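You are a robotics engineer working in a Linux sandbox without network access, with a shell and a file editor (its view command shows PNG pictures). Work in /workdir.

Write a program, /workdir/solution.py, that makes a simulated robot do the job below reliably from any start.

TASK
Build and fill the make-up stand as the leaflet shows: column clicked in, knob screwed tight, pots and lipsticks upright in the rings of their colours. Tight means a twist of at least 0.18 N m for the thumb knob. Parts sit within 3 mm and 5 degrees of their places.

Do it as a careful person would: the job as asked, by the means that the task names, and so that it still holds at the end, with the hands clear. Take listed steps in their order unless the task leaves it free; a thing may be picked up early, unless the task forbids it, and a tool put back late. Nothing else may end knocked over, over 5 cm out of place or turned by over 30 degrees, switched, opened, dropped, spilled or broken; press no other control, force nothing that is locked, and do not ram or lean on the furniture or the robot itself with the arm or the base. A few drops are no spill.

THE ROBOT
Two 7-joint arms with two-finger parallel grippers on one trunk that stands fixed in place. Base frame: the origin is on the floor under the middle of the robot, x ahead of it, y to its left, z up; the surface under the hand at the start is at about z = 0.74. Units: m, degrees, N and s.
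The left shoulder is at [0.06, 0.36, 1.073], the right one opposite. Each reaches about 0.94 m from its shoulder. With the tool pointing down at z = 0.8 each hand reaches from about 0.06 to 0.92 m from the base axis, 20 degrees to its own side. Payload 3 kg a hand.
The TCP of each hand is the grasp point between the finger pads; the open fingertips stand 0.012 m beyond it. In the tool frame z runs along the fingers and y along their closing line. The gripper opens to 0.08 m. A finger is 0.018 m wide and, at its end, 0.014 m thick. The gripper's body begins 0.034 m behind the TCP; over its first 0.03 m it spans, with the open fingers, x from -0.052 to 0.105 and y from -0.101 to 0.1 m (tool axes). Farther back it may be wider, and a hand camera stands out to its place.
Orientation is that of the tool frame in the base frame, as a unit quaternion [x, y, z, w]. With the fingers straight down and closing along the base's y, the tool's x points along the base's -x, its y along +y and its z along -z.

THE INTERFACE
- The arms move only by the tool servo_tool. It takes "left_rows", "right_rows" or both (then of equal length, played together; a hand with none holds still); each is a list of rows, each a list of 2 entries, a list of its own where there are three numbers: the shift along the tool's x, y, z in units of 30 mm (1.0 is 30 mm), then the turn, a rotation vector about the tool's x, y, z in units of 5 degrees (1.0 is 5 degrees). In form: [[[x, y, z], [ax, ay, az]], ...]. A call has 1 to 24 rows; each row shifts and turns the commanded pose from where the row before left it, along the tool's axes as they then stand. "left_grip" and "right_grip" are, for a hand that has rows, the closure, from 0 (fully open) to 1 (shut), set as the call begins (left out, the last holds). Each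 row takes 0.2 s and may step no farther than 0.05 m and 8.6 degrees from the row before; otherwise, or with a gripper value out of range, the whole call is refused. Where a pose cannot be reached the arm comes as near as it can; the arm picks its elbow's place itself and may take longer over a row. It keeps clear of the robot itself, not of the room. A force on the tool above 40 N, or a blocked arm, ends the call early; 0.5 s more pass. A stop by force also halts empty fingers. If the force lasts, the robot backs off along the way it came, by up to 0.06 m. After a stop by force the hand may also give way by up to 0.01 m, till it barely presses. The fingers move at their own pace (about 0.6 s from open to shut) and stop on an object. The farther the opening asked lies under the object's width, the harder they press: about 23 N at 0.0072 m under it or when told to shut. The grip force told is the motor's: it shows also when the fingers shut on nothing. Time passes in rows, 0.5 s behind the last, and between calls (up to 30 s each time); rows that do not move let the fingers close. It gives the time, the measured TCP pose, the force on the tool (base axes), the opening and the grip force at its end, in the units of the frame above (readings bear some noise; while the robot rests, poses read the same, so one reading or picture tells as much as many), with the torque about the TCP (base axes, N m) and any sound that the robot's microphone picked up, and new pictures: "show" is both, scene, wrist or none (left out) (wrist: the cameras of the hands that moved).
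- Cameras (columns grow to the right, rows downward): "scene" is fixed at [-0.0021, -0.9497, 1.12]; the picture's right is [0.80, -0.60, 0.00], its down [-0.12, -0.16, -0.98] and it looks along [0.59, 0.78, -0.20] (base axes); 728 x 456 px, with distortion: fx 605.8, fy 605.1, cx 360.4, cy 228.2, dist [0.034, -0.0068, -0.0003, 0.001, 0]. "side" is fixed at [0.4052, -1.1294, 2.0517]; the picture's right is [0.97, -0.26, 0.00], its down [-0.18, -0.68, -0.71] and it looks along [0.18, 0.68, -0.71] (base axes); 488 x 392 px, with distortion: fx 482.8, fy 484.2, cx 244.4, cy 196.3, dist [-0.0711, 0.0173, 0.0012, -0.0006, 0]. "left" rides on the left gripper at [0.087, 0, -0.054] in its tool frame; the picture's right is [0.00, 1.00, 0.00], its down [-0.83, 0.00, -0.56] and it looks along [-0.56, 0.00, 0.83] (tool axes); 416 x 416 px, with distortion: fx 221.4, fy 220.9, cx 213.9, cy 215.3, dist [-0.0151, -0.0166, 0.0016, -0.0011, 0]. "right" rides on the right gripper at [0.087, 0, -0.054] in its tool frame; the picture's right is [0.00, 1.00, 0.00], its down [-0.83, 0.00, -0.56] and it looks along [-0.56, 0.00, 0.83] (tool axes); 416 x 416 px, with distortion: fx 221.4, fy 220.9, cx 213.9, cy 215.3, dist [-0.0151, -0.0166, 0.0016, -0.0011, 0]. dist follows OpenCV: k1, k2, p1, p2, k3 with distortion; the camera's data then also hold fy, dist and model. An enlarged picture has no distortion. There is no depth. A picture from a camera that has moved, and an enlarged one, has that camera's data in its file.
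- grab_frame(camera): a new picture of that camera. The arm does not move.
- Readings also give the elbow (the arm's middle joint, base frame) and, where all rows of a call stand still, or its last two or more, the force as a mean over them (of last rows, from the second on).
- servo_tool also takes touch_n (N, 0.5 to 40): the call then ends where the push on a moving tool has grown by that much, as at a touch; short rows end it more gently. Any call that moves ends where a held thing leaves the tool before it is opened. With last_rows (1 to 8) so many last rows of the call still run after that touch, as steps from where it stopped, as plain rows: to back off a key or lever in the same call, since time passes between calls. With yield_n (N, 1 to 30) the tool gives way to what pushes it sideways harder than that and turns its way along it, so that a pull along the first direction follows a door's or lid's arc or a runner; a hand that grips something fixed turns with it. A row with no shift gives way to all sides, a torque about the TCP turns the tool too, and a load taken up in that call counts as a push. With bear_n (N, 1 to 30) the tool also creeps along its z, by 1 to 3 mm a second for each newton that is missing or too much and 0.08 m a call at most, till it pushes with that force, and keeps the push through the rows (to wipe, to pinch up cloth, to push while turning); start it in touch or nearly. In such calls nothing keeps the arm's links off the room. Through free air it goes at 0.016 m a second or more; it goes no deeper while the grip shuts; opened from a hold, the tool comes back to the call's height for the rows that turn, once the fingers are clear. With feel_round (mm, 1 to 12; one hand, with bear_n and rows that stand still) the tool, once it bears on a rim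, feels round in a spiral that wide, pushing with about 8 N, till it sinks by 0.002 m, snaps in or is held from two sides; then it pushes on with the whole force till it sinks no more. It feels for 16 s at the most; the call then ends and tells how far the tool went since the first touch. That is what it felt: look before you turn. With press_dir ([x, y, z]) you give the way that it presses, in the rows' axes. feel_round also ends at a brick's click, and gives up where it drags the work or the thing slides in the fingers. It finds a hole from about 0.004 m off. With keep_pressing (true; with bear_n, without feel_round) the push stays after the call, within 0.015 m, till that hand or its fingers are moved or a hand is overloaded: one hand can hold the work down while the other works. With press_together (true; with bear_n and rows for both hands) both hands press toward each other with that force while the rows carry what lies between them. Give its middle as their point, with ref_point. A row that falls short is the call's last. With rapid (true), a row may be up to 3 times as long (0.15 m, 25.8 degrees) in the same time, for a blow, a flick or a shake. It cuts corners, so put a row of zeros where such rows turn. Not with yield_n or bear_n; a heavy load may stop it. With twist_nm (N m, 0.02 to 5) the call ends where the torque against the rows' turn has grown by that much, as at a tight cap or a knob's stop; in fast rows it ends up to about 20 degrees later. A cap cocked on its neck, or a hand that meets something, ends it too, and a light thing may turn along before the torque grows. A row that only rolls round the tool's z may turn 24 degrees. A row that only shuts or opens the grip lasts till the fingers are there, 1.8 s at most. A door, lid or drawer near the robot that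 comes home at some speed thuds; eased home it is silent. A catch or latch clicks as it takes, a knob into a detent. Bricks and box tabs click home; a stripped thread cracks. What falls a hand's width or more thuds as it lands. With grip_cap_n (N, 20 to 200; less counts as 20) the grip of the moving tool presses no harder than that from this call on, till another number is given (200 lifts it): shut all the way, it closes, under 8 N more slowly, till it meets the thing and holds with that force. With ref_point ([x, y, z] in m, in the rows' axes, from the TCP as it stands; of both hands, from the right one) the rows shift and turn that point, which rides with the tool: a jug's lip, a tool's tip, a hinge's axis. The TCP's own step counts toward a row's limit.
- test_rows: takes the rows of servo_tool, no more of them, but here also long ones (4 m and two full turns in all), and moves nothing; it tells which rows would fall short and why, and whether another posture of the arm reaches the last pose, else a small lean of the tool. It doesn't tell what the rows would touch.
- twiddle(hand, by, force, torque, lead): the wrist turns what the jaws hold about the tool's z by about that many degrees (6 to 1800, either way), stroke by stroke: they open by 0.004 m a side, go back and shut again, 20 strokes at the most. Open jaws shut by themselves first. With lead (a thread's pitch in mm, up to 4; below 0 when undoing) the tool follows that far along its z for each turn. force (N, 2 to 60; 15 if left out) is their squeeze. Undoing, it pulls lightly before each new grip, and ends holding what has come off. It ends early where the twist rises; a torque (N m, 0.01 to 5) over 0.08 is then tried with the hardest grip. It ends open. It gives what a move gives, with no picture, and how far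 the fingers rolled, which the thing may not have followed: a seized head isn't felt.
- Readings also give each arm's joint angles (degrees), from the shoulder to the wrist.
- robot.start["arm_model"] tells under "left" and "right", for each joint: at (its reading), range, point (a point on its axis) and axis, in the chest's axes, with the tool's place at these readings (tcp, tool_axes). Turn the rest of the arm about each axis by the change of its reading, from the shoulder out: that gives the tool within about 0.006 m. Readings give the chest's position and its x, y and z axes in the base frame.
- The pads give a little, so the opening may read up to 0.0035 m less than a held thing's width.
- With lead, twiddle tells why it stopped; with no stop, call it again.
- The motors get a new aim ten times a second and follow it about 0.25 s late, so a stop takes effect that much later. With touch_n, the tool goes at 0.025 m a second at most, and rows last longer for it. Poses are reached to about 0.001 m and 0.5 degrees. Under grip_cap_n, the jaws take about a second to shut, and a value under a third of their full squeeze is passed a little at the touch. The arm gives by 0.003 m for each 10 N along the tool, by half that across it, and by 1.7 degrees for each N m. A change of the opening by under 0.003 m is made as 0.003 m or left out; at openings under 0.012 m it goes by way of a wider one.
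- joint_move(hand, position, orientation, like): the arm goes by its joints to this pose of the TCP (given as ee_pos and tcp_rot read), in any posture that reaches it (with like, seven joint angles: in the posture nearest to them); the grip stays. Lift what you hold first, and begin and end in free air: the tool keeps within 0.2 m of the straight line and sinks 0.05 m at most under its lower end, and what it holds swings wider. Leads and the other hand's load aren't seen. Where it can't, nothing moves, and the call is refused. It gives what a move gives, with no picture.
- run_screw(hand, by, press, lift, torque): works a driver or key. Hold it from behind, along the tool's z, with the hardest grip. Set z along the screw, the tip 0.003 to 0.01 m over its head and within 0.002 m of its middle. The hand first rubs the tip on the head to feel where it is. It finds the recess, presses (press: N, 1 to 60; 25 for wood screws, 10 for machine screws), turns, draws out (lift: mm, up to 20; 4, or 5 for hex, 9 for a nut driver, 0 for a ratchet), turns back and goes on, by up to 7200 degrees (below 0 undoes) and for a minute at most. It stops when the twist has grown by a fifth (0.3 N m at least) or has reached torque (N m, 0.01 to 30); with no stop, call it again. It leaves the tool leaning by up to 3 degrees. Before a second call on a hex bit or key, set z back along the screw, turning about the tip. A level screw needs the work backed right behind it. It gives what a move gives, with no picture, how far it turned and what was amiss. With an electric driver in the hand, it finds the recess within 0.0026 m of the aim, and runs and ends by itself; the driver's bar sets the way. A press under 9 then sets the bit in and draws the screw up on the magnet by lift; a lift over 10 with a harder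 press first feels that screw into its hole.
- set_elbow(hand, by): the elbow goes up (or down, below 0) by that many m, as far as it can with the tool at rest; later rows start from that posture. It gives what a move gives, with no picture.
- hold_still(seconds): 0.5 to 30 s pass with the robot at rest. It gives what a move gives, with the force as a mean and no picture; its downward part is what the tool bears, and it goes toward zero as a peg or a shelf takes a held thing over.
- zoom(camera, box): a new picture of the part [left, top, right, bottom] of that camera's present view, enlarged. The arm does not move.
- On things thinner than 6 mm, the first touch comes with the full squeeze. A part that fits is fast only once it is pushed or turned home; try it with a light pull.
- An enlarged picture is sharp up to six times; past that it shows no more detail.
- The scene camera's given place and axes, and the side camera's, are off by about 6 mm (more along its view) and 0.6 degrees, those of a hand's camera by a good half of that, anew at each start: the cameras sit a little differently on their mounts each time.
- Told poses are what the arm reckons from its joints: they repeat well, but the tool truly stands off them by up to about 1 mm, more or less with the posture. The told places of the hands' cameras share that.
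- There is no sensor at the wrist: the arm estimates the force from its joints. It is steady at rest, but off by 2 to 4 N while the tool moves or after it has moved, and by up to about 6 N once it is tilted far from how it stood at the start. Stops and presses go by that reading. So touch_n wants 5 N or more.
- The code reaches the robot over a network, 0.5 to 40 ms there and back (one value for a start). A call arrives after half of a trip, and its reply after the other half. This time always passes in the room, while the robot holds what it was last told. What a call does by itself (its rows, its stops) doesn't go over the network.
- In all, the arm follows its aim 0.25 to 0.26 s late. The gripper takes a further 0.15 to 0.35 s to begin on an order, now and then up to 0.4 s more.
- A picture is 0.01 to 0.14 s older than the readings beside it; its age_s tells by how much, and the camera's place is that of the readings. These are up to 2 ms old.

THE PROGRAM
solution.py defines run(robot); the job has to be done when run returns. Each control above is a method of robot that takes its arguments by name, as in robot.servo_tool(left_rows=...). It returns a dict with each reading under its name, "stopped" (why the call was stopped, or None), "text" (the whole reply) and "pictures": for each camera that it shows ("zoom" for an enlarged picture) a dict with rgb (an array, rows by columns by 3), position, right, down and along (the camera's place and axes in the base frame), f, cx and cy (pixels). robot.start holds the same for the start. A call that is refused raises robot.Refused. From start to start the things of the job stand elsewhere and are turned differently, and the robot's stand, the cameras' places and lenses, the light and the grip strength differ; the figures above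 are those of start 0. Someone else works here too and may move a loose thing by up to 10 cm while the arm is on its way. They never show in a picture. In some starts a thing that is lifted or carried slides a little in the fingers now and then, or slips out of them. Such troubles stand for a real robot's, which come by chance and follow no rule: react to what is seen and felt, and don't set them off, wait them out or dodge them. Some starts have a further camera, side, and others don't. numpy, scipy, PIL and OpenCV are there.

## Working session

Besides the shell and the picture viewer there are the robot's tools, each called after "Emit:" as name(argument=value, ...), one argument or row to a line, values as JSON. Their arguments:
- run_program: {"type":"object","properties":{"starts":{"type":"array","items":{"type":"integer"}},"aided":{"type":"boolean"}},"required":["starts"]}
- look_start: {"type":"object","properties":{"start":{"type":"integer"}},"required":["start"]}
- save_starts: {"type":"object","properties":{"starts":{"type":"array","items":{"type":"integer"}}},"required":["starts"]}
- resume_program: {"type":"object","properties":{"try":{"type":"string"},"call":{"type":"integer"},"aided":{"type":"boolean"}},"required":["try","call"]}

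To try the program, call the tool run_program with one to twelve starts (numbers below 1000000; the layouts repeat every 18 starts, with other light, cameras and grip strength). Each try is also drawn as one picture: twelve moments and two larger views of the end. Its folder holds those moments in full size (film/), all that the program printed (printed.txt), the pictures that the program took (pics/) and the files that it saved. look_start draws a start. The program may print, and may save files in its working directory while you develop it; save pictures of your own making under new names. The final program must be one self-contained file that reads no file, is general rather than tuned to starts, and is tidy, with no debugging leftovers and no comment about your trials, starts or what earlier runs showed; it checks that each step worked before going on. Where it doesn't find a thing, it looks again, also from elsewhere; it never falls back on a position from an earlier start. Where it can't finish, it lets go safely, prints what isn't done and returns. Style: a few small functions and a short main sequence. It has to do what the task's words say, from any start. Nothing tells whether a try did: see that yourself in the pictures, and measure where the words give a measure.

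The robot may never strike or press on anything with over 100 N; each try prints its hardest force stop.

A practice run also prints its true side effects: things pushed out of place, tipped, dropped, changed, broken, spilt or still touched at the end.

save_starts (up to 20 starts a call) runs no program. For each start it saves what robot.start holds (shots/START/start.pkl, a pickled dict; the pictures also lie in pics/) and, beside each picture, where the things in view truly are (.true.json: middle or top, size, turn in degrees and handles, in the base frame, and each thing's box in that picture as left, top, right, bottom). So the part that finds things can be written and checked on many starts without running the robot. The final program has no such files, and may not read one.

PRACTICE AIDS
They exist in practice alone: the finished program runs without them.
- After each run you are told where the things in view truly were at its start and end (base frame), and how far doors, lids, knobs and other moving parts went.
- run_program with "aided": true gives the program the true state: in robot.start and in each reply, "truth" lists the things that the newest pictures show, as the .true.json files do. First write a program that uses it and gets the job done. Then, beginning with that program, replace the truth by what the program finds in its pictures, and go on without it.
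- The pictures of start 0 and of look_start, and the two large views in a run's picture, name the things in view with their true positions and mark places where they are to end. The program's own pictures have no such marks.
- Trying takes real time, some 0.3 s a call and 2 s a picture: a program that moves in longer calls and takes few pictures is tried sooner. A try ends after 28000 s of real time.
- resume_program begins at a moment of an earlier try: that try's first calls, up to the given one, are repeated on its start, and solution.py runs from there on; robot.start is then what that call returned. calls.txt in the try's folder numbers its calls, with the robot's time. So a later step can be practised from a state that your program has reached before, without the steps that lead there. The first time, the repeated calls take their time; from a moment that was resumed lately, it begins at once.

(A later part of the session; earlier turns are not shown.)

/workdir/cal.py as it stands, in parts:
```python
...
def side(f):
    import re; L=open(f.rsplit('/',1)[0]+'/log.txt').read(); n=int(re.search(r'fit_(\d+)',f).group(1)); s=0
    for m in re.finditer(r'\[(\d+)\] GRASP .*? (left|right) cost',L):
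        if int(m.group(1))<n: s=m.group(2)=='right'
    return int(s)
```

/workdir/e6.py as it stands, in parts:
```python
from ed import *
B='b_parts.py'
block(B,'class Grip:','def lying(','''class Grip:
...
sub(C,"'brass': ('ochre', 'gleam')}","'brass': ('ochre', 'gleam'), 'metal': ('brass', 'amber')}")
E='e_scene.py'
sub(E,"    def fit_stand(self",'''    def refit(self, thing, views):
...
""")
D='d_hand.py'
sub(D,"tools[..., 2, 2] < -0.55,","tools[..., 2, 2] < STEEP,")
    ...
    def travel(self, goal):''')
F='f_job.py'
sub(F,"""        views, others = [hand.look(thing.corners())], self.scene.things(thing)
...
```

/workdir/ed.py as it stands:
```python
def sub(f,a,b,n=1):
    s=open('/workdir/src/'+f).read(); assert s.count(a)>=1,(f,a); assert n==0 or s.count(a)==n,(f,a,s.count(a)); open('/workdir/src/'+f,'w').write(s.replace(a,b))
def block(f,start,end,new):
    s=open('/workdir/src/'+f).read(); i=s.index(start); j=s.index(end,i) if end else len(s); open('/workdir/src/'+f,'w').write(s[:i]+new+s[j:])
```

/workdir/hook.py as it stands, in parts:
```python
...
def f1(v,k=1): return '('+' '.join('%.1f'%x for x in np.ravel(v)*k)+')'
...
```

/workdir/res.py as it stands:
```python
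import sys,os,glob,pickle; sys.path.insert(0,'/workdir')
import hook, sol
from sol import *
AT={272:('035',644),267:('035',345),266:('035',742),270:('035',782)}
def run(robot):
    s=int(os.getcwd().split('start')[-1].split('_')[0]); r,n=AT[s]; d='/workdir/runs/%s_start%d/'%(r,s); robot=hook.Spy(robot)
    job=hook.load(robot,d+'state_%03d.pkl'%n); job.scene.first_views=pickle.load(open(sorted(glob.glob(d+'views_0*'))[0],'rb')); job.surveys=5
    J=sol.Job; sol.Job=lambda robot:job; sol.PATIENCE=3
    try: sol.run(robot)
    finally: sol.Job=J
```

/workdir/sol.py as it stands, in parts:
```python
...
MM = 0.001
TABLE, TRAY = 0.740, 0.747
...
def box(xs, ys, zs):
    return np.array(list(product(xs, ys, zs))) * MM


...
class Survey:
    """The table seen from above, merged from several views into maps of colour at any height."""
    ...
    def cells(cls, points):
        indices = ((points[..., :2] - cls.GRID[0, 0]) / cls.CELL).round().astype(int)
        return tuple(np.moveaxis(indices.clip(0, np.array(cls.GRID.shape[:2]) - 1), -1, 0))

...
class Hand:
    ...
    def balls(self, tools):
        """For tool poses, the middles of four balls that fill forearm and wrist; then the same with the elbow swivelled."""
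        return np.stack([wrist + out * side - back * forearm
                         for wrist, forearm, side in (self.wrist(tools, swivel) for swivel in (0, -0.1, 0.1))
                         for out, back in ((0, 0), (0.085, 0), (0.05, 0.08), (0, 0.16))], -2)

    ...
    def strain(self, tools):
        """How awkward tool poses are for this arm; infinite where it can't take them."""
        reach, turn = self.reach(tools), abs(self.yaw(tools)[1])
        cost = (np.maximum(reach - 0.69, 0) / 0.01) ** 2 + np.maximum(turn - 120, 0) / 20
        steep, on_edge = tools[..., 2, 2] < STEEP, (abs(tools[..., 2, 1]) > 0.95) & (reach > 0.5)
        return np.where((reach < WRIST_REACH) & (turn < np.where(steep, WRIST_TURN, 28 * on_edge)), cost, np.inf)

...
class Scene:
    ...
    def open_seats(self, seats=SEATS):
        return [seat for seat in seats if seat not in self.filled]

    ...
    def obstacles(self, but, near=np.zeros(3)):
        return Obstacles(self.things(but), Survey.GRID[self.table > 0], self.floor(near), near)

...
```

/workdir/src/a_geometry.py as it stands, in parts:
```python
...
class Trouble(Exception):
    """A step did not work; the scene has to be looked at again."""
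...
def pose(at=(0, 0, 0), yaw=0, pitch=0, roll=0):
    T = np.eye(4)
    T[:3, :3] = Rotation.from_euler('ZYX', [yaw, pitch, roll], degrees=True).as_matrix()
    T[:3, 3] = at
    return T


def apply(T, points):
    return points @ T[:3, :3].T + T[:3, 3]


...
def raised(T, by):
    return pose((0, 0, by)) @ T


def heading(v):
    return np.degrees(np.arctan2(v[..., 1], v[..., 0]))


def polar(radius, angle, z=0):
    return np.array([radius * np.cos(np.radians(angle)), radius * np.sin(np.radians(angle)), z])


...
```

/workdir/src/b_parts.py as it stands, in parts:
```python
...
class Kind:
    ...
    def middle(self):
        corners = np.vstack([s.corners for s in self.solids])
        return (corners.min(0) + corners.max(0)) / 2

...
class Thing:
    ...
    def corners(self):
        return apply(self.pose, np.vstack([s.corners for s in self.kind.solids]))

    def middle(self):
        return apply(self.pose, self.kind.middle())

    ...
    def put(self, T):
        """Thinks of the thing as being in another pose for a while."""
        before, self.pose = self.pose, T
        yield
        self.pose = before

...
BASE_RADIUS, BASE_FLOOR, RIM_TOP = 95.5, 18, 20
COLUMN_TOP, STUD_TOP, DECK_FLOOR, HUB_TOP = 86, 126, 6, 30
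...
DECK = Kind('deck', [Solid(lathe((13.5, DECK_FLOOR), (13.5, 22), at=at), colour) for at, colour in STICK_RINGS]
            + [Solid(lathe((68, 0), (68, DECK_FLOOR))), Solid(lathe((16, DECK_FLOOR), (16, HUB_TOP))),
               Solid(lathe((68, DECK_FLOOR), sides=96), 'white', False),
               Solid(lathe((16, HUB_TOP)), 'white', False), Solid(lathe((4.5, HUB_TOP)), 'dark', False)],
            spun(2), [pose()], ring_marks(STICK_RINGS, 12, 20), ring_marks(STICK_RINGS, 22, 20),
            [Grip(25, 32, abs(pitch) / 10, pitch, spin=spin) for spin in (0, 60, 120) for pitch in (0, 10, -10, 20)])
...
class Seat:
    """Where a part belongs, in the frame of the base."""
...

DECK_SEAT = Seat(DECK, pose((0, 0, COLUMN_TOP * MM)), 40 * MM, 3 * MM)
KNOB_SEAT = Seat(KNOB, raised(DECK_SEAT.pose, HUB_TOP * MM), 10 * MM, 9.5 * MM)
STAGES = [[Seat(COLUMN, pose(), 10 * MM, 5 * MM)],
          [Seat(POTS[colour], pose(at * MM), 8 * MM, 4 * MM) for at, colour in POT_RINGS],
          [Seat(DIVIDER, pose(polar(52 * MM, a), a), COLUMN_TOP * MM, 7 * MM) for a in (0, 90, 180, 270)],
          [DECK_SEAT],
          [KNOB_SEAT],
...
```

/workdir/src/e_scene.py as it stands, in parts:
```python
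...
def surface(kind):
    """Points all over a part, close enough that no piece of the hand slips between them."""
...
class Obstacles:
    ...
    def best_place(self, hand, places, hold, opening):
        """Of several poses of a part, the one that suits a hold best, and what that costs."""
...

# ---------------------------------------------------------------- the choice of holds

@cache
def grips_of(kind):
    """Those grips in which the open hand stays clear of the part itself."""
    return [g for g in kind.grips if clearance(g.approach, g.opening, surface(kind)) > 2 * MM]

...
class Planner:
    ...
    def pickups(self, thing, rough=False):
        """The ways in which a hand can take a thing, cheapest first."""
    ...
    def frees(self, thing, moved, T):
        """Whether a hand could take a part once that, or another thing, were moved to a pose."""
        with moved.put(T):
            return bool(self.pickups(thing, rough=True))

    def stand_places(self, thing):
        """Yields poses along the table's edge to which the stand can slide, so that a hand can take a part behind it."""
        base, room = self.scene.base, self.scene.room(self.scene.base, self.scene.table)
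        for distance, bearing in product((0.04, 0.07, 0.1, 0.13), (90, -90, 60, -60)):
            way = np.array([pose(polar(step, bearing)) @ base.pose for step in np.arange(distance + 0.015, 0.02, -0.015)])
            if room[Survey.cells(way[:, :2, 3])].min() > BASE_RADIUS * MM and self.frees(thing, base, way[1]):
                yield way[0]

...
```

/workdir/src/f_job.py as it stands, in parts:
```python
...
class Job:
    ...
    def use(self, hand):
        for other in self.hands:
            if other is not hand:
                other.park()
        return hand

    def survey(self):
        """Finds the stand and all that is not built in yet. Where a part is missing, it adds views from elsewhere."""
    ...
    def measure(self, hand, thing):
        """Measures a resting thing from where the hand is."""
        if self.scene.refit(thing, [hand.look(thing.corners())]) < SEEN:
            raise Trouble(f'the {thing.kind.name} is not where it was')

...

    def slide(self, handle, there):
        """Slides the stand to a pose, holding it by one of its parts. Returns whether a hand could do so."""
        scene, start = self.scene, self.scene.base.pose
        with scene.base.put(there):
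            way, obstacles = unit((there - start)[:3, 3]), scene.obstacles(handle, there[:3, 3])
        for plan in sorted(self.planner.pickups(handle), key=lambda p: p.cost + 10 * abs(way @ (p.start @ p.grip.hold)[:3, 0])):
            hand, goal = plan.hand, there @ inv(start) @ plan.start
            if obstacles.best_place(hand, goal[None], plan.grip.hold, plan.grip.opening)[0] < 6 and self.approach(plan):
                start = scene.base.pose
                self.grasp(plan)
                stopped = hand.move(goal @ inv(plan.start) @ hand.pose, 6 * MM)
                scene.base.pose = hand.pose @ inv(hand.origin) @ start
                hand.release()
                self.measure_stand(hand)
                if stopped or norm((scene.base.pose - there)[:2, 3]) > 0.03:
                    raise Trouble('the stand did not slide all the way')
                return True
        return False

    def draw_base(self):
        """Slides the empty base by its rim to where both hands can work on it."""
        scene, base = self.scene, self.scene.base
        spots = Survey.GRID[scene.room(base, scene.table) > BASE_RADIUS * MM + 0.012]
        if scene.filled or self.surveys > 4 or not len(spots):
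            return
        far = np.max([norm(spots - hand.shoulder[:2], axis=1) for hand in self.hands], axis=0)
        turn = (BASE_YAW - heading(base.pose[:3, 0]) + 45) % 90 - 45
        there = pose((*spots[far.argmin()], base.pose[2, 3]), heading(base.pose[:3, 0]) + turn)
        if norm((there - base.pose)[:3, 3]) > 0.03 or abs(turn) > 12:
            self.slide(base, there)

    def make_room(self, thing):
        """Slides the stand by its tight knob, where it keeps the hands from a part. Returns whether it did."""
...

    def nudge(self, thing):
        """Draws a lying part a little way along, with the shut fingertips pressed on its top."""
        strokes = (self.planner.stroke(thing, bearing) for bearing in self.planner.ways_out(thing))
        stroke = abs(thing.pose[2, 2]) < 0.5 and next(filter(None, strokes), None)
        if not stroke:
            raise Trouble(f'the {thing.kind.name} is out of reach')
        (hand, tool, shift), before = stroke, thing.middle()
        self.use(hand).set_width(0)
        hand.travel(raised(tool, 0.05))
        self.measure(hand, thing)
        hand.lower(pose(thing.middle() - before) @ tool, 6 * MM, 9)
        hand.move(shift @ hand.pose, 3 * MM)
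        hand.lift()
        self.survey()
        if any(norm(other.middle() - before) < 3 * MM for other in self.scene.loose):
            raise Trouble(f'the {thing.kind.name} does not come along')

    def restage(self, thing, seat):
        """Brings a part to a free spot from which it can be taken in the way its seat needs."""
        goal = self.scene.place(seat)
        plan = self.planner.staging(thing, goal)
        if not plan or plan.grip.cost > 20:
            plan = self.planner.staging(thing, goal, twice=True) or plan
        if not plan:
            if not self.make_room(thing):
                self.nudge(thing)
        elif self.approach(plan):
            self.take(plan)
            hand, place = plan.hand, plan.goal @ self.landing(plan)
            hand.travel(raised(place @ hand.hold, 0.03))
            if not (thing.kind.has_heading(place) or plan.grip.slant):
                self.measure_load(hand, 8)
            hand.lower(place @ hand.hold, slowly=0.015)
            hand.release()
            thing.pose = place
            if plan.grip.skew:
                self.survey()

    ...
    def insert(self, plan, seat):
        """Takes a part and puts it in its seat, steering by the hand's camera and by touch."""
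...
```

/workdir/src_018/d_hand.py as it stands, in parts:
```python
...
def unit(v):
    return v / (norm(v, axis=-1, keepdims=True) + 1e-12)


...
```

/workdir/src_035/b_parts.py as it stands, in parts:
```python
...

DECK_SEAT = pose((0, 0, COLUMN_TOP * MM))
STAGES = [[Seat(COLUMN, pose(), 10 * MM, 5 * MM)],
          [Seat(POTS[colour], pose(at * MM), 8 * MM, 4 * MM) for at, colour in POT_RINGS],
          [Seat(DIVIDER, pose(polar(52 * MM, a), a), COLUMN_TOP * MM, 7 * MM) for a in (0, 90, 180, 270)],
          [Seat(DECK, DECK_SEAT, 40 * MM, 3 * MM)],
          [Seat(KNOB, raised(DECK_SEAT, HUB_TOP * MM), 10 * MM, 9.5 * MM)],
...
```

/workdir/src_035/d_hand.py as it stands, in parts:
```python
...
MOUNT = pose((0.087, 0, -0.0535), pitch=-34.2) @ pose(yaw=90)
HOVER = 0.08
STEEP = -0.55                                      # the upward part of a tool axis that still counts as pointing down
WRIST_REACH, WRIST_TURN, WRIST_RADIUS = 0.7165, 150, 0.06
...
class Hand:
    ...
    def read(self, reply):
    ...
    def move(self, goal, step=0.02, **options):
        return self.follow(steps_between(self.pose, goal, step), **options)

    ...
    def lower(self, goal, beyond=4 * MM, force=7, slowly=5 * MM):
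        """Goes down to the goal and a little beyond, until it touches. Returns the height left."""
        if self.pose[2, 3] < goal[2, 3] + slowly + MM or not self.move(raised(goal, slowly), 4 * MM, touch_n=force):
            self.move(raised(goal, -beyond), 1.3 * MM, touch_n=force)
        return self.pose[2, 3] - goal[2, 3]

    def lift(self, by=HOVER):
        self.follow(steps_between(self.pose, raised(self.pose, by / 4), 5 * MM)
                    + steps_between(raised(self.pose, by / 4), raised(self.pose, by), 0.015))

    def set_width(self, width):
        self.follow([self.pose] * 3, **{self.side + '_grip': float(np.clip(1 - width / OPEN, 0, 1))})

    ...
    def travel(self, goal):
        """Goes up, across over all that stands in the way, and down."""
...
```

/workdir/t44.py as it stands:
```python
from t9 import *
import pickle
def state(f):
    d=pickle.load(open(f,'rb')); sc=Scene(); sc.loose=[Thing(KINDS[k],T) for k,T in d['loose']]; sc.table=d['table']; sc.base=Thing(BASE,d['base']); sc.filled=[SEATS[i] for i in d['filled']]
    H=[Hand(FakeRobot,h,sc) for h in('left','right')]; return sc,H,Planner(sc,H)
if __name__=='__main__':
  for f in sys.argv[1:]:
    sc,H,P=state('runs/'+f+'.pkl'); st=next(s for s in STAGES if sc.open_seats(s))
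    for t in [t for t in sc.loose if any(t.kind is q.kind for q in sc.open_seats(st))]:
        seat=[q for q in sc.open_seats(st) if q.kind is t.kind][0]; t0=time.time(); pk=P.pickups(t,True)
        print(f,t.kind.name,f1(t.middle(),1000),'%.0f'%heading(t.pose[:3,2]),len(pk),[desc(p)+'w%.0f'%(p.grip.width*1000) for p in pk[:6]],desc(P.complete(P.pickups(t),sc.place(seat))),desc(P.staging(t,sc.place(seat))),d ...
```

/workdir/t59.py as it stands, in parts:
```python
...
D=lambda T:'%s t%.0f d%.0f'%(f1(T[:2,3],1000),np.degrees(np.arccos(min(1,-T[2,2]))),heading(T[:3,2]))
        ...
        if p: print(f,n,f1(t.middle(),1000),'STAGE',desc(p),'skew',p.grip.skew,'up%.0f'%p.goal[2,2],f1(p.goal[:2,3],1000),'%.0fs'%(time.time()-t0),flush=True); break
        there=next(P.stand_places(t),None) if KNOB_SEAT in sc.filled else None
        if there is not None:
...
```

```bash
cd /workdir; grep -v "survey seat" runs/036_start272/log.txt | grep -n -A22 SLIDE | cut -c1-200 | head -60; grep -E "GRASP|TROUBLE|SLIDE|NUDGE" runs/036_start272/log.txt | cut -c1-150
```

```text
2:[666] SLIDE knob (645.9 16.8) (645.9 101.8)
3-[666] GRASP knob left cost 4.3 tilt 0 dir 28 cam 88 reach 0.591 at (645.0 16.3 899.5)
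4-[670] fit knob m0.71 (1.2 2.6 -0.0) (0.0 0.0 0.0) at (646.4 19.0 873.4) 
5-[673] lower -0.5 (-0.1 -0.3) Fz 1
6-[679] failed deck m0.10 (-1.9 -11.6 0.6) (0.0 0.0 3.5) at (643.9 79.3 854.1) #1 (m0 0.06)
7-[679] TROUBLE the stand is not where it was elbow y 0.384
8-[699]    joint r  (573.3 -196.2 1063.6) F (-1.9 -0.8 -0.8) w80.0   [-10.1, -1.3, 27.7, 121.1, 0.6, 59.8, 17.4]
9-[705]    joint r  (659.4 -11.0 1050.1) F (-1.6 -1.1 -0.3) w80.0   [30.4, 27.0, -0.1, 83.9, -0.2, 69.1, 30.1]
10-[710] SURVEY 5 loose 15 filled; down: [('red lipstick', '(829.1 -42.7 750.0)'), ('purple lipstick', '(671.2 -117.4 757.0)')]
11-[710] GRASP purple lipstick right cost 20.5 tilt 15 dir -89 cam -89 reach 0.601 at (671.1 -114.3 768.6)
12-[714] fit lipstick m0.90 (0.7 -0.1 0.0) (0.0 0.0 -0.2) at (707.9 -116.8 757.0) 
13-[717] lower -0.1 (-0.3 -0.1) Fz 1
14-[722] lower -0.5 (0.6 -0.2) Fz 1
15-[725] GRASP purple lipstick right cost 8.2 tilt 38 dir -40 cam -40 reach 0.558 at (715.3 -416.0 757.9)
16-[729] fit lipstick m0.98 (0.5 0.8 -0.0) (0.0 0.0 -0.2) at (748.0 -442.3 750.0) 
17-[732] lower 0.0 (-0.4 0.2) Fz 1
18-[738] held lipstick m0.94 (-0.2 -0.0 0.3) (0.0 -0.2 0.0)  
19-[740] lower 0.7 (0.4 -0.5) Fz 2
20-[743] GRASP purple lipstick right cost 0.0 tilt 0 dir 0 cam 180 reach 0.481 at (620.0 -420.0 790.0)
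21-[746]    joint r  (612.2 -419.8 1034.3) F (-0.6 -0.5 1.3) w30.4   [84.9, -17.0, -83.7, 149.3, 30.1, -23.1, -40.7]
22-[748] fit lipstick m0.74 (-0.7 -0.0 0.0) (0.0 0.0 -0.0) at (619.3 -420.0 740.0) 
23-[751] lower -0.3 (0.1 0.3) Fz 1
24-[756] fit deck m0.66 (2.0 0.6 0.0) (-0.0 0.0 -0.1) at (638.3 70.4 843.7) 
[666] SLIDE knob (645.9 16.8) (645.9 101.8)
[666] GRASP knob left cost 4.3 tilt 0 dir 28 cam 88 reach 0.591 at (645.0 16.3 899.5)
[679] TROUBLE the stand is not where it was elbow y 0.384
[710] GRASP purple lipstick right cost 20.5 tilt 15 dir -89 cam -89 reach 0.601 at (671.1 -114.3 768.6)
[725] GRASP purple lipstick right cost 8.2 tilt 38 dir -40 cam -40 reach 0.558 at (715.3 -416.0 757.9)
[743] GRASP purple lipstick right cost 0.0 tilt 0 dir 0 cam 180 reach 0.481 at (620.0 -420.0 790.0)
[771] GRASP red lipstick right cost 22.7 tilt 28 dir 14 cam -166 reach 0.656 at (803.2 -49.1 758.8)
[777] TROUBLE something is in the way to the red lipstick elbow y 0.384
[812] GRASP red lipstick right cost 24.0 tilt 38 dir 14 cam 14 reach 0.686 at (844.1 -38.7 757.9)
[830] GRASP red lipstick right cost 9.9 tilt 38 dir -40 cam -40 reach 0.529 at (675.3 -416.0 757.9)
[852] GRASP red lipstick right cost 1.8 tilt 15 dir 180 cam 180 reach 0.535 at (620.0 -420.0 790.0)
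```

```bash
cd /workdir; sed -n 1,12p hook.py | cut -c1-200; sed -n 13,30p hook.py | cut -c1-260; ls runs/036_start272/film runs/036_start272/*679*; grep -n "" runs/036_start272/calls.txt | sed -n '26,38p'
```

```text
# dev instrumentation: logs calls and fits to log.txt, overlays to fit_NNN.png, state to state_NNN.pkl
import sys,pickle,traceback,time,re,numpy as np,cv2
import sol
from sol import *
from dv import overlay,KINDS
from PIL import Image
FZ=[0]; EL=[0]; LOG=open('log.txt','w',buffering=1); N=[0]; JOB=[None]
def log(*a): print('[%d]'%N[0],*a,file=LOG)
def f1(v,k=1): return '('+' '.join('%.1f'%x for x in np.ravel(v)*k)+')'
class Spy:
    def __init__(s,r): s.r=r; s.start=r.start; s.Refused=r.Refused
    def __getattr__(s,n):
        def call(**k):
            N[0]+=1; rep=getattr(s.r,n)(**k)
            if n in('zoom','grab_frame','test_rows'): return rep
            h=k.get('hand') or ('left' if 'left_rows' in k else 'right')
            o={a:b for a,b in k.items() if 'rows' not in a}
            FZ[0]=rep[h+'_force'][2]; EL[0]=max(EL[0],rep['left_elbow'][1])
            extra=[l for l in rep['text'].split('\n') if not re.match(r'(left|right)[_ ]|time|chest|hardest press',l) and l.strip()]
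            txt=' '.join(l for l in extra if not l.startswith(('stopped','stops so far'))); st=rep['stopped'] or ''; touch='changed by as much' in st
            st='touch' if touch else re.sub(r'stopped in row \d+ \(\w+ hand\): |; the commanded.*','',st)
            if n!='servo_tool' or (st and not touch) or txt or set(o)-{'touch_n',h+'_grip'}: log('  ',n[:5],h[0],' '.join('%s=%s'%(a[:5],b) for a,b in o.items() if a not in('hand','press_dir','position','orientation','like')),f1(rep[h+'_ee_pos'],1000),'F',f1(r
            return rep
        return call
_fit=sol.fit; FITS=[]
def fitlog(group,views,*a,**k):
    b=group[0].pose.copy(); m=_fit(group,views,*a,**k)
    if len(views)==1 and group[0].kind.name!='pads': FITS.append((m,b,[replace(t) for t in group],views[0],[replace(o) for o in (a[2] if len(a)>2 else []) if o not in group],a[4] if len(a)>4 else None))
    return m
sol.fit=fitlog
runs/036_start272/fit_679_deck.jpg
runs/036_start272/fit_679_deck.pkl

runs/036_start272/film:
00_0s.png
01_63s.png
02_126s.png
03_182s.png
04_256s.png
05_360s.png
06_578s.png
07_854s.png
08_1051s.png
09_1231s.png
10_1552s.png
11_1763s.png
26:26 63.4 s servo_tool
27:27 66.3 s servo_tool
28:28 69.6 s servo_tool
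29:29 69.7 s zoom
30:30 70.7 s servo_tool
31:31 74.0 s servo_tool
32:32 75.3 s servo_tool
33:33 76.8 s servo_tool
34:34 82.2 s servo_tool
35:35 83.1 s servo_tool
36:36 84.4 s servo_tool
37:37 85.1 s servo_tool
38:38 87.4 s servo_tool
```

```bash
cd /workdir; cat > t60.py <<'E'
from t44 import *
for f in sys.argv[1:]:
    sc,H,P=state('runs/'+f+'.pkl'); st=next(s for s in STAGES if sc.open_seats(s))
    t=[t for t in sc.loose if any(t.kind is q.kind for q in sc.open_seats(st)) and t.pose[2,2]<.9][0]
    for b in (90,60,120,-90):
      way=polar(1,b); R=[]
      for z in (.032,.04):
        p=np.r_[(sc.base.pose[:3,3]-way*(BASE_RADIUS+12)*MM)[:2],TABLE+z]; ob=sc.obstacles(None,p)
        for h,sw,le in product(H,range(-180,180,15),(-20,-15,-10,10,20,30,40,45,50,55)):
            T=pose(p,b+sw,180+le); lead=(apply(T,box((-9,9),(-14,14),[12]))-p)@way; T=pose(-way*lead.max())@T
            if np.isfinite(h.strain(T)):
                T2=pose(way*.012)@T; boxes=hand_boxes
                g=ob.gap(T,h.balls(T),0)
                if g>.0: R.append((round(g*1000,1),h.side[0],z,sw,le,round(float(h.strain(T)),1)))
      print(f,b,len(R),sorted(R)[::-1][:9])
E
python3 t60.py 035_start266/state_742 035_start270/state_782 035_start272/state_644 035_start267/state_345
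```

```text
035_start266/state_742 90 96 [(np.float32(14.4), 'r', 0.04, 15, -15, 0.0), (np.float32(14.4), 'r', 0.04, 15, -20, 0.0), (np.float32(14.4), 'r', 0.04, -15, -15, 0.0), (np.float32(14.4), 'r', 0.04, -15, -20, 0.0), (np.float32(13.9), 'r', 0.04, 0, -20, 0.0), (np.float32(13.8), 'r', 0.04, 0, -15, 0.0), (np.float32(13.6), 'r', 0.04, 30, -20, 0.0), (np.float32(13.0), 'l', 0.04, 165, 40, 0.0), (np.float32(12.7), 'r', 0.04, -150, 40, 0.8)]
035_start266/state_742 60 182 [(np.float32(16.3), 'r', 0.032, 150, 40, 0.5), (np.float32(16.3), 'l', 0.032, 150, 40, 0.0), (np.float32(15.8), 'l', 0.032, -135, 40, 0.0), (np.float32(15.6), 'r', 0.032, 150, 45, 0.5), (np.float32(15.6), 'l', 0.032, 150, 45, 0.0), (np.float32(15.5), 'r', 0.032, 135, 45, 0.0), (np.float32(15.5), 'l', 0.032, 135, 45, 0.0), (np.float32(15.1), 'r', 0.032, 135, 40, 0.0), (np.float32(15.1), 'l', 0.032, 135, 40, 0.0)]
035_start266/state_742 120 89 [(np.float32(13.2), 'r', 0.04, 15, -15, 0.0), (np.float32(12.9), 'r', 0.04, 15, -20, 0.0), (np.float32(12.6), 'r', 0.04, 165, 50, 1.5), (np.float32(12.6), 'r', 0.04, -30, -20, 0.0), (np.float32(12.6), 'r', 0.04, -45, -20, 0.0), (np.float32(12.6), 'l', 0.04, -45, -20, 1.4), (np.float32(12.5), 'r', 0.04, 165, 45, 1.5), (np.float32(12.2), 'r', 0.04, 165, 40, 1.5), (np.float32(12.2), 'r', 0.04, -180, 40, 0.7)]
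035_start266/state_742 -90 66 [(np.float32(17.1), 'l', 0.032, 165, 40, 0.6), (np.float32(16.6), 'l', 0.032, 165, 45, 0.6), (np.float32(16.2), 'l', 0.032, 150, 45, 0.0), (np.float32(16.1), 'l', 0.032, -180, 45, 1.3), (np.float32(15.8), 'l', 0.032, 165, 50, 0.6), (np.float32(15.4), 'l', 0.032, 150, 50, 0.0), (np.float32(15.3), 'l', 0.032, -180, 50, 1.3), (np.float32(14.9), 'l', 0.04, 15, -20, 0.0), (np.float32(14.9), 'l', 0.04, -15, -20, 0.0)]
035_start270/state_782 90 102 [(np.float32(14.2), 'r', 0.04, 15, -15, 0.0), (np.float32(14.2), 'r', 0.04, 15, -20, 0.0), (np.float32(14.2), 'r', 0.04, -15, -15, 0.0), (np.float32(14.1), 'r', 0.04, 30, -15, 0.0), (np.float32(14.1), 'r', 0.04, 30, -20, 0.0), (np.float32(14.1), 'r', 0.04, -15, -20, 0.0), (np.float32(13.7), 'r', 0.04, 0, -15, 0.0), (np.float32(13.7), 'r', 0.04, 0, -20, 0.0), (np.float32(13.1), 'l', 0.04, 150, 30, 0.4)]
035_start270/state_782 60 162 [(np.float32(15.7), 'r', 0.032, 135, 40, 0.2), (np.float32(15.7), 'l', 0.032, 135, 40, 0.0), (np.float32(15.1), 'r', 0.032, -135, 40, 1.3), (np.float32(15.0), 'r', 0.032, 135, 45, 0.2), (np.float32(15.0), 'l', 0.032, 135, 45, 0.0), (np.float32(14.8), 'r', 0.032, 150, 45, 0.9), (np.float32(14.8), 'r', 0.032, 150, 40, 0.9), (np.float32(14.8), 'l', 0.032, 150, 45, 0.0), (np.float32(14.8), 'l', 0.032, 150, 40, 0.0)]
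035_start270/state_782 120 68 [(np.float32(12.8), 'r', 0.04, 15, -15, 0.0), (np.float32(12.6), 'r', 0.04, 0, -15, 0.0), (np.float32(12.6), 'r', 0.04, -15, -15, 0.0), (np.float32(12.6), 'r', 0.04, -30, -15, 0.0), (np.float32(12.5), 'r', 0.04, 165, 45, 1.1), (np.float32(12.5), 'r', 0.04, 15, -20, 0.0), (np.float32(12.3), 'r', 0.04, -180, 40, 0.4), (np.float32(12.2), 'r', 0.04, 0, -20, 0.0), (np.float32(12.2), 'r', 0.04, -15, -20, 0.0)]
035_start270/state_782 -90 112 [(np.float32(15.4), 'l', 0.032, 150, 40, 0.3), (np.float32(14.9), 'l', 0.032, 165, 45, 1.0), (np.float32(14.6), 'l', 0.032, 150, 45, 0.3), (np.float32(14.2), 'l', 0.032, 165, 50, 1.0), (np.float32(14.1), 'r', 0.032, -135, 50, 4.9), (np.float32(14.0), 'l', 0.032, 135, 50, 0.0), (np.float32(14.0), 'l', 0.032, 15, -20, 0.0), (np.float32(13.9), 'r', 0.04, 30, -15, 2.9), (np.float32(13.9), 'l', 0.04, 30, -15, 0.0)]
035_start272/state_644 90 40 [(np.float32(4.4), 'r', 0.04, 0, -10, 0.0), (np.float32(4.2), 'r', 0.04, 0, -15, 0.0), (np.float32(4.2), 'r', 0.04, 0, -20, 0.0), (np.float32(4.2), 'r', 0.04, -165, 55, 1.2), (np.float32(3.5), 'r', 0.04, -165, 50, 1.2), (np.float32(3.4), 'r', 0.04, -15, -20, 0.0), (np.float32(3.2), 'r', 0.04, -15, -15, 0.0), (np.float32(3.1), 'r', 0.04, -15, -10, 0.0), (np.float32(2.8), 'r', 0.04, -165, 45, 1.2)]
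035_start272/state_644 60 171 [(np.float32(15.3), 'r', 0.032, 135, 30, 0.1), (np.float32(15.3), 'l', 0.032, 135, 30, 0.0), (np.float32(14.5), 'r', 0.032, 150, 40, 0.9), (np.float32(14.5), 'r', 0.032, 135, 40, 0.1), (np.float32(14.5), 'l', 0.032, 150, 40, 0.0), (np.float32(14.5), 'l', 0.032, 135, 40, 0.0), (np.float32(14.4), 'r', 0.032, -135, 40, 1.4), (np.float32(14.4), 'r', 0.032, -135, 30, 1.4), (np.float32(14.4), 'l', 0.032, -135, 30, 2.4)]
035_start272/state_644 120 67 [(np.float32(13.0), 'r', 0.04, 0, -15, 0.0), (np.float32(12.9), 'r', 0.04, -15, -15, 0.0), (np.float32(12.7), 'r', 0.04, 165, 45, 1.1), (np.float32(12.6), 'r', 0.04, 0, -20, 0.0), (np.float32(12.5), 'r', 0.04, -15, -20, 0.0), (np.float32(12.5), 'r', 0.04, -30, -15, 0.0), (np.float32(12.5), 'r', 0.04, -30, -20, 0.0), (np.float32(12.4), 'r', 0.04, 165, 40, 1.1), (np.float32(12.2), 'r', 0.04, -180, 50, 0.4)]
035_start272/state_644 -90 112 [(np.float32(15.2), 'l', 0.032, 150, 40, 0.3), (np.float32(14.9), 'l', 0.032, 165, 45, 1.0), (np.float32(14.4), 'l', 0.032, 150, 45, 0.3), (np.float32(14.4), 'l', 0.032, 15, -20, 0.0), (np.float32(14.3), 'l', 0.032, 165, 50, 1.0), (np.float32(14.0), 'l', 0.04, 15, -15, 0.0), (np.float32(14.0), 'l', 0.04, -15, -15, 0.0), (np.float32(14.0), 'l', 0.032, 15, -15, 0.0), (np.float32(13.9), 'r', 0.032, -135, 50, 4.4)]
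035_start267/state_345 90 78 [(np.float32(14.0), 'r', 0.04, -15, -15, 0.0), (np.float32(13.4), 'r', 0.04, 30, -10, 0.0), (np.float32(12.3), 'r', 0.04, 15, -20, 0.0), (np.float32(10.8), 'r', 0.04, -15, -20, 0.0), (np.float32(10.5), 'r', 0.04, 30, -15, 0.0), (np.float32(10.3), 'r', 0.04, 15, -15, 0.0), (np.float32(9.8), 'r', 0.04, -15, -10, 0.0), (np.float32(8.4), 'r', 0.032, -15, -15, 0.0), (np.float32(8.3), 'r', 0.032, 30, -15, 0.0)]
035_start267/state_345 60 159 [(np.float32(15.6), 'r', 0.032, 135, 40, 0.2), (np.float32(15.6), 'l', 0.032, 135, 40, 0.0), (np.float32(15.0), 'r', 0.032, 135, 30, 0.2), (np.float32(15.0), 'l', 0.032, 135, 30, 0.0), (np.float32(14.9), 'r', 0.032, 135, 45, 0.2), (np.float32(14.9), 'l', 0.032, 135, 45, 0.0), (np.float32(14.2), 'r', 0.032, 135, 50, 0.2), (np.float32(14.2), 'l', 0.032, 135, 50, 0.0), (np.float32(13.7), 'l', 0.04, -150, 20, 0.0)]
035_start267/state_345 120 107 [(np.float32(14.1), 'r', 0.04, -15, -10, 0.0), (np.float32(13.5), 'r', 0.04, -30, -10, 0.0), (np.float32(13.3), 'r', 0.04, 45, -10, 0.0), (np.float32(13.3), 'r', 0.04, -135, 10, 0.0), (np.float32(13.1), 'r', 0.04, 60, -15, 0.0), (np.float32(13.1), 'r', 0.04, 45, -15, 0.0), (np.float32(13.0), 'r', 0.04, -15, -15, 0.0), (np.float32(13.0), 'r', 0.04, -30, -15, 0.0), (np.float32(12.8), 'r', 0.04, 60, -10, 0.0)]
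035_start267/state_345 -90 130 [(np.float32(17.3), 'l', 0.032, 165, 40, 1.0), (np.float32(16.4), 'l', 0.032, 165, 45, 1.0), (np.float32(16.3), 'l', 0.032, 150, 40, 0.3), (np.float32(16.0), 'l', 0.032, 150, 45, 0.3), (np.float32(15.7), 'l', 0.032, 165, 50, 1.0), (np.float32(15.2), 'l', 0.032, 150, 50, 0.3), (np.float32(15.0), 'l', 0.032, 150, 30, 0.3), (np.float32(14.9), 'l', 0.04, 165, 20, 1.0), (np.float32(14.9), 'l', 0.04, 15, -20, 0.0)]
```

```bash
cd /workdir; grep -A4 NUDGE runs/03[13]*/log.txt runs/035_start268/log.txt | grep lower | awk '{print $3}' | sort -n | tr '\n' ' '; cat > /tmp/e.py <<'E'
import sys; sys.path.insert(0,'/workdir')
from ed import *
old=open('/workdir/src_035/f_job.py').read(); db=old[old.index('    def draw_base(self):'):old.index('    def nudge(self, thing):')]
block('f_job.py','    def slide(self, handle, there):','    def restage(self, thing, seat):',db+'''    def shove(self, thing):
        """Pushes the stand along by its foot, where it keeps the hands from a part. Returns whether it did."""
        for shift, hand, tool in self.planner.shoves(thing):
            self.use(hand).set_width(0)
            hand.travel(raised(tool, 0.05))
            if hand.lower(tool, 0) > 2.5 * MM or hand.move(pose(STANDOFF * unit(shift[:3, 3])) @ shift @ tool, 4 * MM):
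                raise Trouble('something is in the way of the stand')
            hand.move(shift @ tool)
            hand.lift()
            self.scene.base.pose = shift @ self.scene.base.pose
            self.survey()
            return True
        return False

    def nudge(self, thing):
        """Draws a lying part a little way along, with the shut fingertips pressed on its top."""
        before = thing.middle()
        for shift, hand, tool in self.planner.nudges(thing):
            self.use(hand).set_width(0)
            hand.travel(raised(tool, 0.05))
            self.measure(hand, thing)
            hand.lower(pose(thing.middle() - before) @ tool, 6 * MM, 9)
            hand.move(raised(shift, -1 * MM) @ hand.pose, 3 * MM)
            hand.lift()
            self.survey()
            if all(norm(other.middle() - before) > 3 * MM for other in self.scene.loose):
                return
            break
        raise Trouble(f'the {thing.kind.name} stays out of reach')

''')
sub('f_job.py',"if not self.make_room(thing):","if not self.shove(thing):")
block('b_parts.py',"DECK_SEAT = Seat(","STAGES = ","DECK_SEAT = pose((0, 0, COLUMN_TOP * MM))\n")
old=open('/workdir/src_035/b_parts.py').read()
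block('b_parts.py',"          [DECK_SEAT],","SEATS = ",old[old.index("          [Seat(DECK, DECK_SEAT,"):old.index("SEATS = ")])
sub('d_hand.py',"HOVER = 0.08\n","HOVER, STANDOFF = 0.08, 8 * MM\n")
block('e_scene.py','    def stand_places(self, thing):',None,'''    def strokes(self, tools, shift, before, after):
        """Yields the best of (cost, tool pose) pairs for a shift of the shut fingers, if any: shift, hand and pose."""
        best = np.inf, None
        for hand, (cost, tool) in product(self.hands, tools):
            if cost + hand.strain(tool) < best[0]:
                cost += before.best_place(hand, pose()[None], tool, 0)[0] + after.best_place(hand, shift[None], tool, 0)[0]
                best = min(best, (cost, (shift, hand, tool)), key=lambda pair: pair[0])
        yield from filter(None, best[1:])

    def shoves(self, thing):
        """Yields strokes that push the stand over free table, so that a hand can take a part beside it."""
        scene, base, room = self.scene, self.scene.base, self.scene.room(self.scene.base, self.scene.table)
        bearings = (90, -90, 60, -60) if scene.filled and not self.pickups(thing, rough=True) else ()
        for distance, bearing in product((0.055, 0.085, 0.115, 0.145), bearings):
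            shifts = np.array([pose(polar(step, bearing)) for step in np.arange(distance, 0.02, -0.015)])
            way, places = polar(1, bearing), shifts @ base.pose
            if room[Survey.cells(places[:, :2, 3])].min() > BASE_RADIUS * MM and self.frees(thing, base, places[1]):
                foot = raised(base.pose, RIM_TOP * MM - 2 * MM)[:3, 3] - way * ((BASE_RADIUS + 4) * MM + STANDOFF)
                turns = [pose(yaw=bearing + swing, pitch=180 + lean) for swing, lean in SLANTS]
                tools = [(0, pose(foot - way * (apply(T, box((-9, 9), (-14, 14), [12])) @ way).max()) @ T) for T in turns]
                with base.put(pose(-STANDOFF * way) @ places[0]):
                    after = scene.obstacles(None, foot)
                yield from self.strokes(tools, shifts[0], scene.obstacles(None, foot), after)

    def ways_out(self, thing):
        """Yields bearings in which to draw a part that no hand can take: away from the stand, or toward a shoulder."""
        home = heading(min((hand.shoulder - end for hand, end in product(self.hands, thing.ends())), key=norm))
        bearings = [home + swing for swing in sorted(range(-150, 181, 30), key=abs) if self.scene.filled]
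        tree = self.scene.obstacles(thing).tree
        for distance, bearing in product((0.03, 0.06, 0.09, 0.12), bearings):
            way = [pose(polar(step, bearing)) @ thing.pose for step in np.arange(distance, 0.01, -0.015)]
            if min(tree.query(apply(T, surface(thing.kind)))[0].min() for T in way) > 3 * MM and self.frees(thing, thing, way[0]):
                yield bearing
        yield home

    def nudges(self, thing):
        """Yields strokes that draw a lying part along by its top, best by its leading end."""
        obstacles, top = self.scene.obstacles(thing, thing.middle()), thing.corners()[:, 2].max() + 15 * MM
        for bearing in self.ways_out(thing) if abs(thing.pose[2, 2]) < 0.5 else ():
            ends = sorted(thing.ends(), key=lambda end: -end @ polar(1, bearing))
            tools = [(8 * k + abs(swing) / 90, pose((*end[:2], top), bearing + swing, 180 + lean))
                     for k, end in enumerate(ends) for swing, lean in SLANTS]
            yield from self.strokes(tools, pose(polar(0.03, bearing)), obstacles, obstacles)


''')
sub('e_scene.py',"""# ---------------------------------------------------------------- the choice of holds

""","""# ---------------------------------------------------------------- the choice of holds

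SLANTS = list(product(range(-180, 180, 15), (20, 30, 35, 40, 45, 10, 0, -15)))     # swing and lean of the shut fingers


""")
s=open('/workdir/t59.py').read()
a=s.index("        there=next("); 
s=s[:a]+'''        s=next(P.shoves(t),None); m=sc.base if s else t; s=s or next(P.nudges(t),None)
        print(f,n,f1(t.middle(),1000),m.kind.name,s and (s[1].side,D(s[2]),'z%.0f cam%.0f'%(s[2][2,3]*1000,heading(s[2][:3,0])),f1(s[0][:2,3],1000)),'%.0fs'%(time.time()-t0),flush=True)
        if not s: break
        m.pose=pose((*s[0][:2,3]*(.8 if m is t else 1),0))@m.pose
'''
open('/workdir/t59.py','w').write(s)
E
python3 /tmp/e.py; ./build.sh; sed -i "s/^wrap(Job,'slide'.*/wrap(Job,'shove',None,lambda s,r,t:log('SHOVE',t.kind.name,r,f1(s.scene.base.pose[:2,3],1000)))/" hook.py
(timeout 560 python3 t59.py 035_start266/state_742 035_start267/state_345 033_start253/state_070 033_start261/state_071 > /tmp/m1.txt 2>&1 & timeout 560 python3 t59.py 035_start270/state_782 035_start272/state_644 > /tmp/m2.txt 2>&1; wait); cat /tmp/m1.txt /tmp/m2.txt
```

```text
-4.7 -4.3 -3.0 -2.5 -2.1 -2.0 -2.0 -0.7 -0.6 -0.6 -0.6 -0.5 -0.5 -0.5 -0.3 -0.3 -0.2 -0.1 -0.0 0.0 0.0 0.4 7.9 035_start266/state_742 0 (818.4  44.2 750.0) base ('right', '(645.8  -6.1) t15 d105', 'z778 cam-75', '(  0.0  55.0)') 6s
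035_start266/state_742 1 (818.4  44.2 750.0) STAGE r27.0/t28 skew 0 up0 (753.8 -332.3) 67s
035_start267/state_345 0 (717.4 127.0 742.0) divider ('left', '(727.2 145.5) t0 d-156', 'z759 cam24', '(-18.8  23.4)') 2s
035_start267/state_345 1 (702.3 145.7 742.0) divider ('left', '(692.5 127.2) t15 d-125', 'z759 cam55', '(-28.2  10.4)') 2s
035_start267/state_345 2 (679.8 154.0 742.0) STAGE l20.5/t30 skew 0 up0 (585.8 200.9) 1s
033_start253/state_070 0 (944.9 438.1 757.0) column ('left', '(939.5 394.4) t35 d17', 'z789 cam17', '(-30.0  -1.2)') 5s
033_start253/state_070 1 (920.9 437.2 757.0) STAGE l17.2/t35s35 skew -35 up0 (772.5 117.7) 6s
033_start261/state_071 0 (913.3 402.2 757.0) column ('left', '(899.0 443.8) t30 d21', 'z789 cam21', '(-29.9  -3.0)') 5s
033_start261/state_071 1 (889.4 399.8 757.0) STAGE l15.9/t20s15 skew -15 up0 (787.5 282.3) 9s
035_start270/state_782 0 (785.8 -65.3 750.1) base ('right', '(647.7 -105.0) t15 d105', 'z776 cam-75', '(  0.0  85.0)') 6s
035_start270/state_782 1 (785.8 -65.3 750.1) STAGE r19.7/t0 skew 0 up0 (707.6 -443.1) 72s
035_start272/state_644 0 (829.3 -42.1 750.0) base ('left', '(583.4 -91.0) t35 d75', 'z775 cam75', '( 57.5  99.6)') 11s
035_start272/state_644 1 (829.3 -42.1 750.0) STAGE r17.3/t20 skew 0 up0 (753.8 -432.3) 57s
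```

```bash
cd /workdir; python3 - <<'E'
from ed import *
sub('e_scene.py',"foot = raised(base.pose, RIM_TOP * MM - 2 * MM)[:3, 3] - way * ((BASE_RADIUS + 4) * MM + STANDOFF)","foot = np.r_[base.pose[:2, 3], TABLE + 36 * MM] - way * ((BASE_RADIUS + 4) * MM + STANDOFF)")
E
./build.sh; cp res.py solution.py
```

```text
(no output)
```

Emit:
resume_program(
  try="035_start272",
  call=644,
)

```text
start 272: the program ran to its end; ended at 1707 s after 198 calls; force stops 0; side effects: none; picture: runs/037_start272/film.png
truly, at the start (base frame, m): stand base middle [0.77, 0.121, 0.759], turned 125.0 degrees; pink balm pot middle [0.788, -0.122, 0.765], turned -89.0 degrees; green balm pot middle [0.929, -0.202, 0.758], turned 124.0 degrees; pink balm pot middle [0.93, -0.284, 0.758], turned -25.0 degrees; green balm pot middle [0.803, -0.212, 0.765], turned 77.0 degrees; bamboo divider middle [0.698, 0.514, 0.782], turned 2.0 degrees; bamboo divider middle [0.7, 0.456, 0.782], turned 2.0 degrees; bamboo divider middle [0.702, 0.398, 0.782], turned 2.0 degrees; bamboo divider middle [0.704, 0.34, 0.782], turned 2.0 degrees; upper deck middle [0.835, 0.48, 0.762], turned -88.0 degrees; red-cased lipstick middle [0.572, -0.179, 0.776], turned 75.0 degrees; purple-cased lipstick middle [0.582, -0.262, 0.776], turned -112.0 degrees; orange-cased lipstick middle [0.688, -0.175, 0.783], turned -88.0 degrees; red-cased lipstick middle [0.638, -0.256, 0.783], turned 177.0 degrees; purple-cased lipstick middle [0.671, -0.127, 0.783], turned 7.0 degrees; orange-cased lipstick middle [0.587, -0.136, 0.776], turned 9.0 degrees
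truly, at the end (base frame, m): stand base middle [0.686, 0.111, 0.759], turned 154.0 degrees; pink balm pot middle [0.632, 0.092, 0.776], turned 21.0 degrees; green balm pot middle [0.704, 0.057, 0.776], turned 72.0 degrees; pink balm pot middle [0.74, 0.129, 0.776], turned 113.0 degrees; green balm pot middle [0.668, 0.164, 0.776], turned 157.0 degrees; bamboo divider middle [0.664, 0.065, 0.793], turned 64.0 degrees; bamboo divider middle [0.732, 0.089, 0.793], turned 154.0 degrees; bamboo divider middle [0.64, 0.133, 0.793], turned -26.0 degrees; bamboo divider middle [0.709, 0.157, 0.793], turned -116.0 degrees; upper deck middle [0.686, 0.111, 0.858], turned 154.0 degrees; red-cased lipstick middle [0.643, 0.132, 0.886], turned 37.0 degrees; purple-cased lipstick middle [0.727, 0.138, 0.886], turned -178.0 degrees; orange-cased lipstick middle [0.683, 0.159, 0.886], turned 0.0 degrees; red-cased lipstick middle [0.731, 0.09, 0.886], turned 62.0 degrees; purple-cased lipstick middle [0.646, 0.084, 0.886], turned 10.0 degrees; orange-cased lipstick middle [0.689, 0.062, 0.886], turned -77.0 degrees
The stand is built and filled.
```

Emit:
resume_program(
  try="035_start267",
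  call=345,
)

```text
start 267: the program ran to its end; ended at 1380 s after 356 calls; force stops 0; side effects: none; picture: runs/038_start267/film.png
truly, at the start (base frame, m): stand base middle [0.785, 0.071, 0.759], turned 45.0 degrees; pink balm pot middle [0.749, -0.116, 0.765], turned 36.0 degrees; green balm pot middle [0.927, -0.151, 0.758], turned 103.0 degrees; pink balm pot middle [0.832, -0.285, 0.765], turned -74.0 degrees; green balm pot middle [0.777, -0.218, 0.765], turned -12.0 degrees; bamboo divider middle [0.698, 0.512, 0.782], turned -18.0 degrees; bamboo divider middle [0.68, 0.457, 0.782], turned -18.0 degrees; bamboo divider middle [0.662, 0.402, 0.782], turned -18.0 degrees; bamboo divider middle [0.644, 0.347, 0.782], turned -18.0 degrees; upper deck middle [0.824, 0.427, 0.762], turned -83.0 degrees; red-cased lipstick middle [0.711, -0.255, 0.783], turned 10.0 degrees; purple-cased lipstick middle [0.582, -0.278, 0.776], turned -65.0 degrees; orange-cased lipstick middle [0.748, -0.314, 0.783], turned -133.0 degrees; red-cased lipstick middle [0.922, -0.305, 0.776], turned 15.0 degrees; purple-cased lipstick middle [0.654, -0.167, 0.783], turned 131.0 degrees; orange-cased lipstick middle [0.581, -0.228, 0.776], turned 157.0 degrees
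truly, at the end (base frame, m): 
The stand is built and filled.
```

Emit:
resume_program(
  try="035_start266",
  call=742,
)

```text
start 266: the program ran to its end; ended at 1717 s after 124 calls; force stops 0; side effects: none; picture: runs/039_start266/film.png
truly, at the start (base frame, m): stand base middle [0.703, 0.208, 0.759], turned 79.0 degrees; pink balm pot middle [0.738, -0.029, 0.765], turned -94.0 degrees; green balm pot middle [0.886, 0.065, 0.758], turned -62.0 degrees; pink balm pot middle [0.761, -0.168, 0.765], turned 130.0 degrees; green balm pot middle [0.81, -0.093, 0.765], turned 102.0 degrees; bamboo divider middle [0.693, 0.623, 0.782], turned -6.0 degrees; bamboo divider middle [0.687, 0.565, 0.782], turned -6.0 degrees; bamboo divider middle [0.682, 0.507, 0.782], turned -6.0 degrees; bamboo divider middle [0.676, 0.45, 0.782], turned -6.0 degrees; upper deck middle [0.825, 0.571, 0.762], turned -96.0 degrees; red-cased lipstick middle [0.923, -0.21, 0.776], turned 12.0 degrees; purple-cased lipstick middle [0.64, -0.206, 0.783], turned 168.0 degrees; orange-cased lipstick middle [0.724, -0.089, 0.783], turned 25.0 degrees; red-cased lipstick middle [0.585, -0.03, 0.776], turned -56.0 degrees; purple-cased lipstick middle [0.581, -0.174, 0.776], turned -21.0 degrees; orange-cased lipstick middle [0.679, -0.061, 0.783], turned 59.0 degrees
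truly, at the end (base frame, m): stand base middle [0.642, 0.161, 0.759], turned 53.0 degrees; pink balm pot middle [0.634, 0.217, 0.776], turned -88.0 degrees; green balm pot middle [0.698, 0.168, 0.776], turned 169.0 degrees; pink balm pot middle [0.65, 0.105, 0.776], turned 19.0 degrees; green balm pot middle [0.586, 0.153, 0.776], turned 87.0 degrees; bamboo divider middle [0.683, 0.13, 0.793], turned -37.0 degrees; bamboo divider middle [0.673, 0.201, 0.793], turned -127.0 degrees; bamboo divider middle [0.601, 0.192, 0.793], turned -37.0 degrees; bamboo divider middle [0.611, 0.12, 0.793], turned 53.0 degrees; upper deck middle [0.642, 0.162, 0.858], turned -128.0 degrees; red-cased lipstick middle [0.612, 0.122, 0.886], turned 49.0 degrees; purple-cased lipstick middle [0.623, 0.206, 0.886], turned -108.0 degrees; orange-cased lipstick middle [0.691, 0.155, 0.886], turned 177.0 degrees; red-cased lipstick middle [0.672, 0.2, 0.886], turned 21.0 degrees; purple-cased lipstick middle [0.66, 0.116, 0.886], turned -131.0 degrees; orange-cased lipstick middle [0.594, 0.167, 0.886], turned 36.0 degrees
The stand is built and filled.
```

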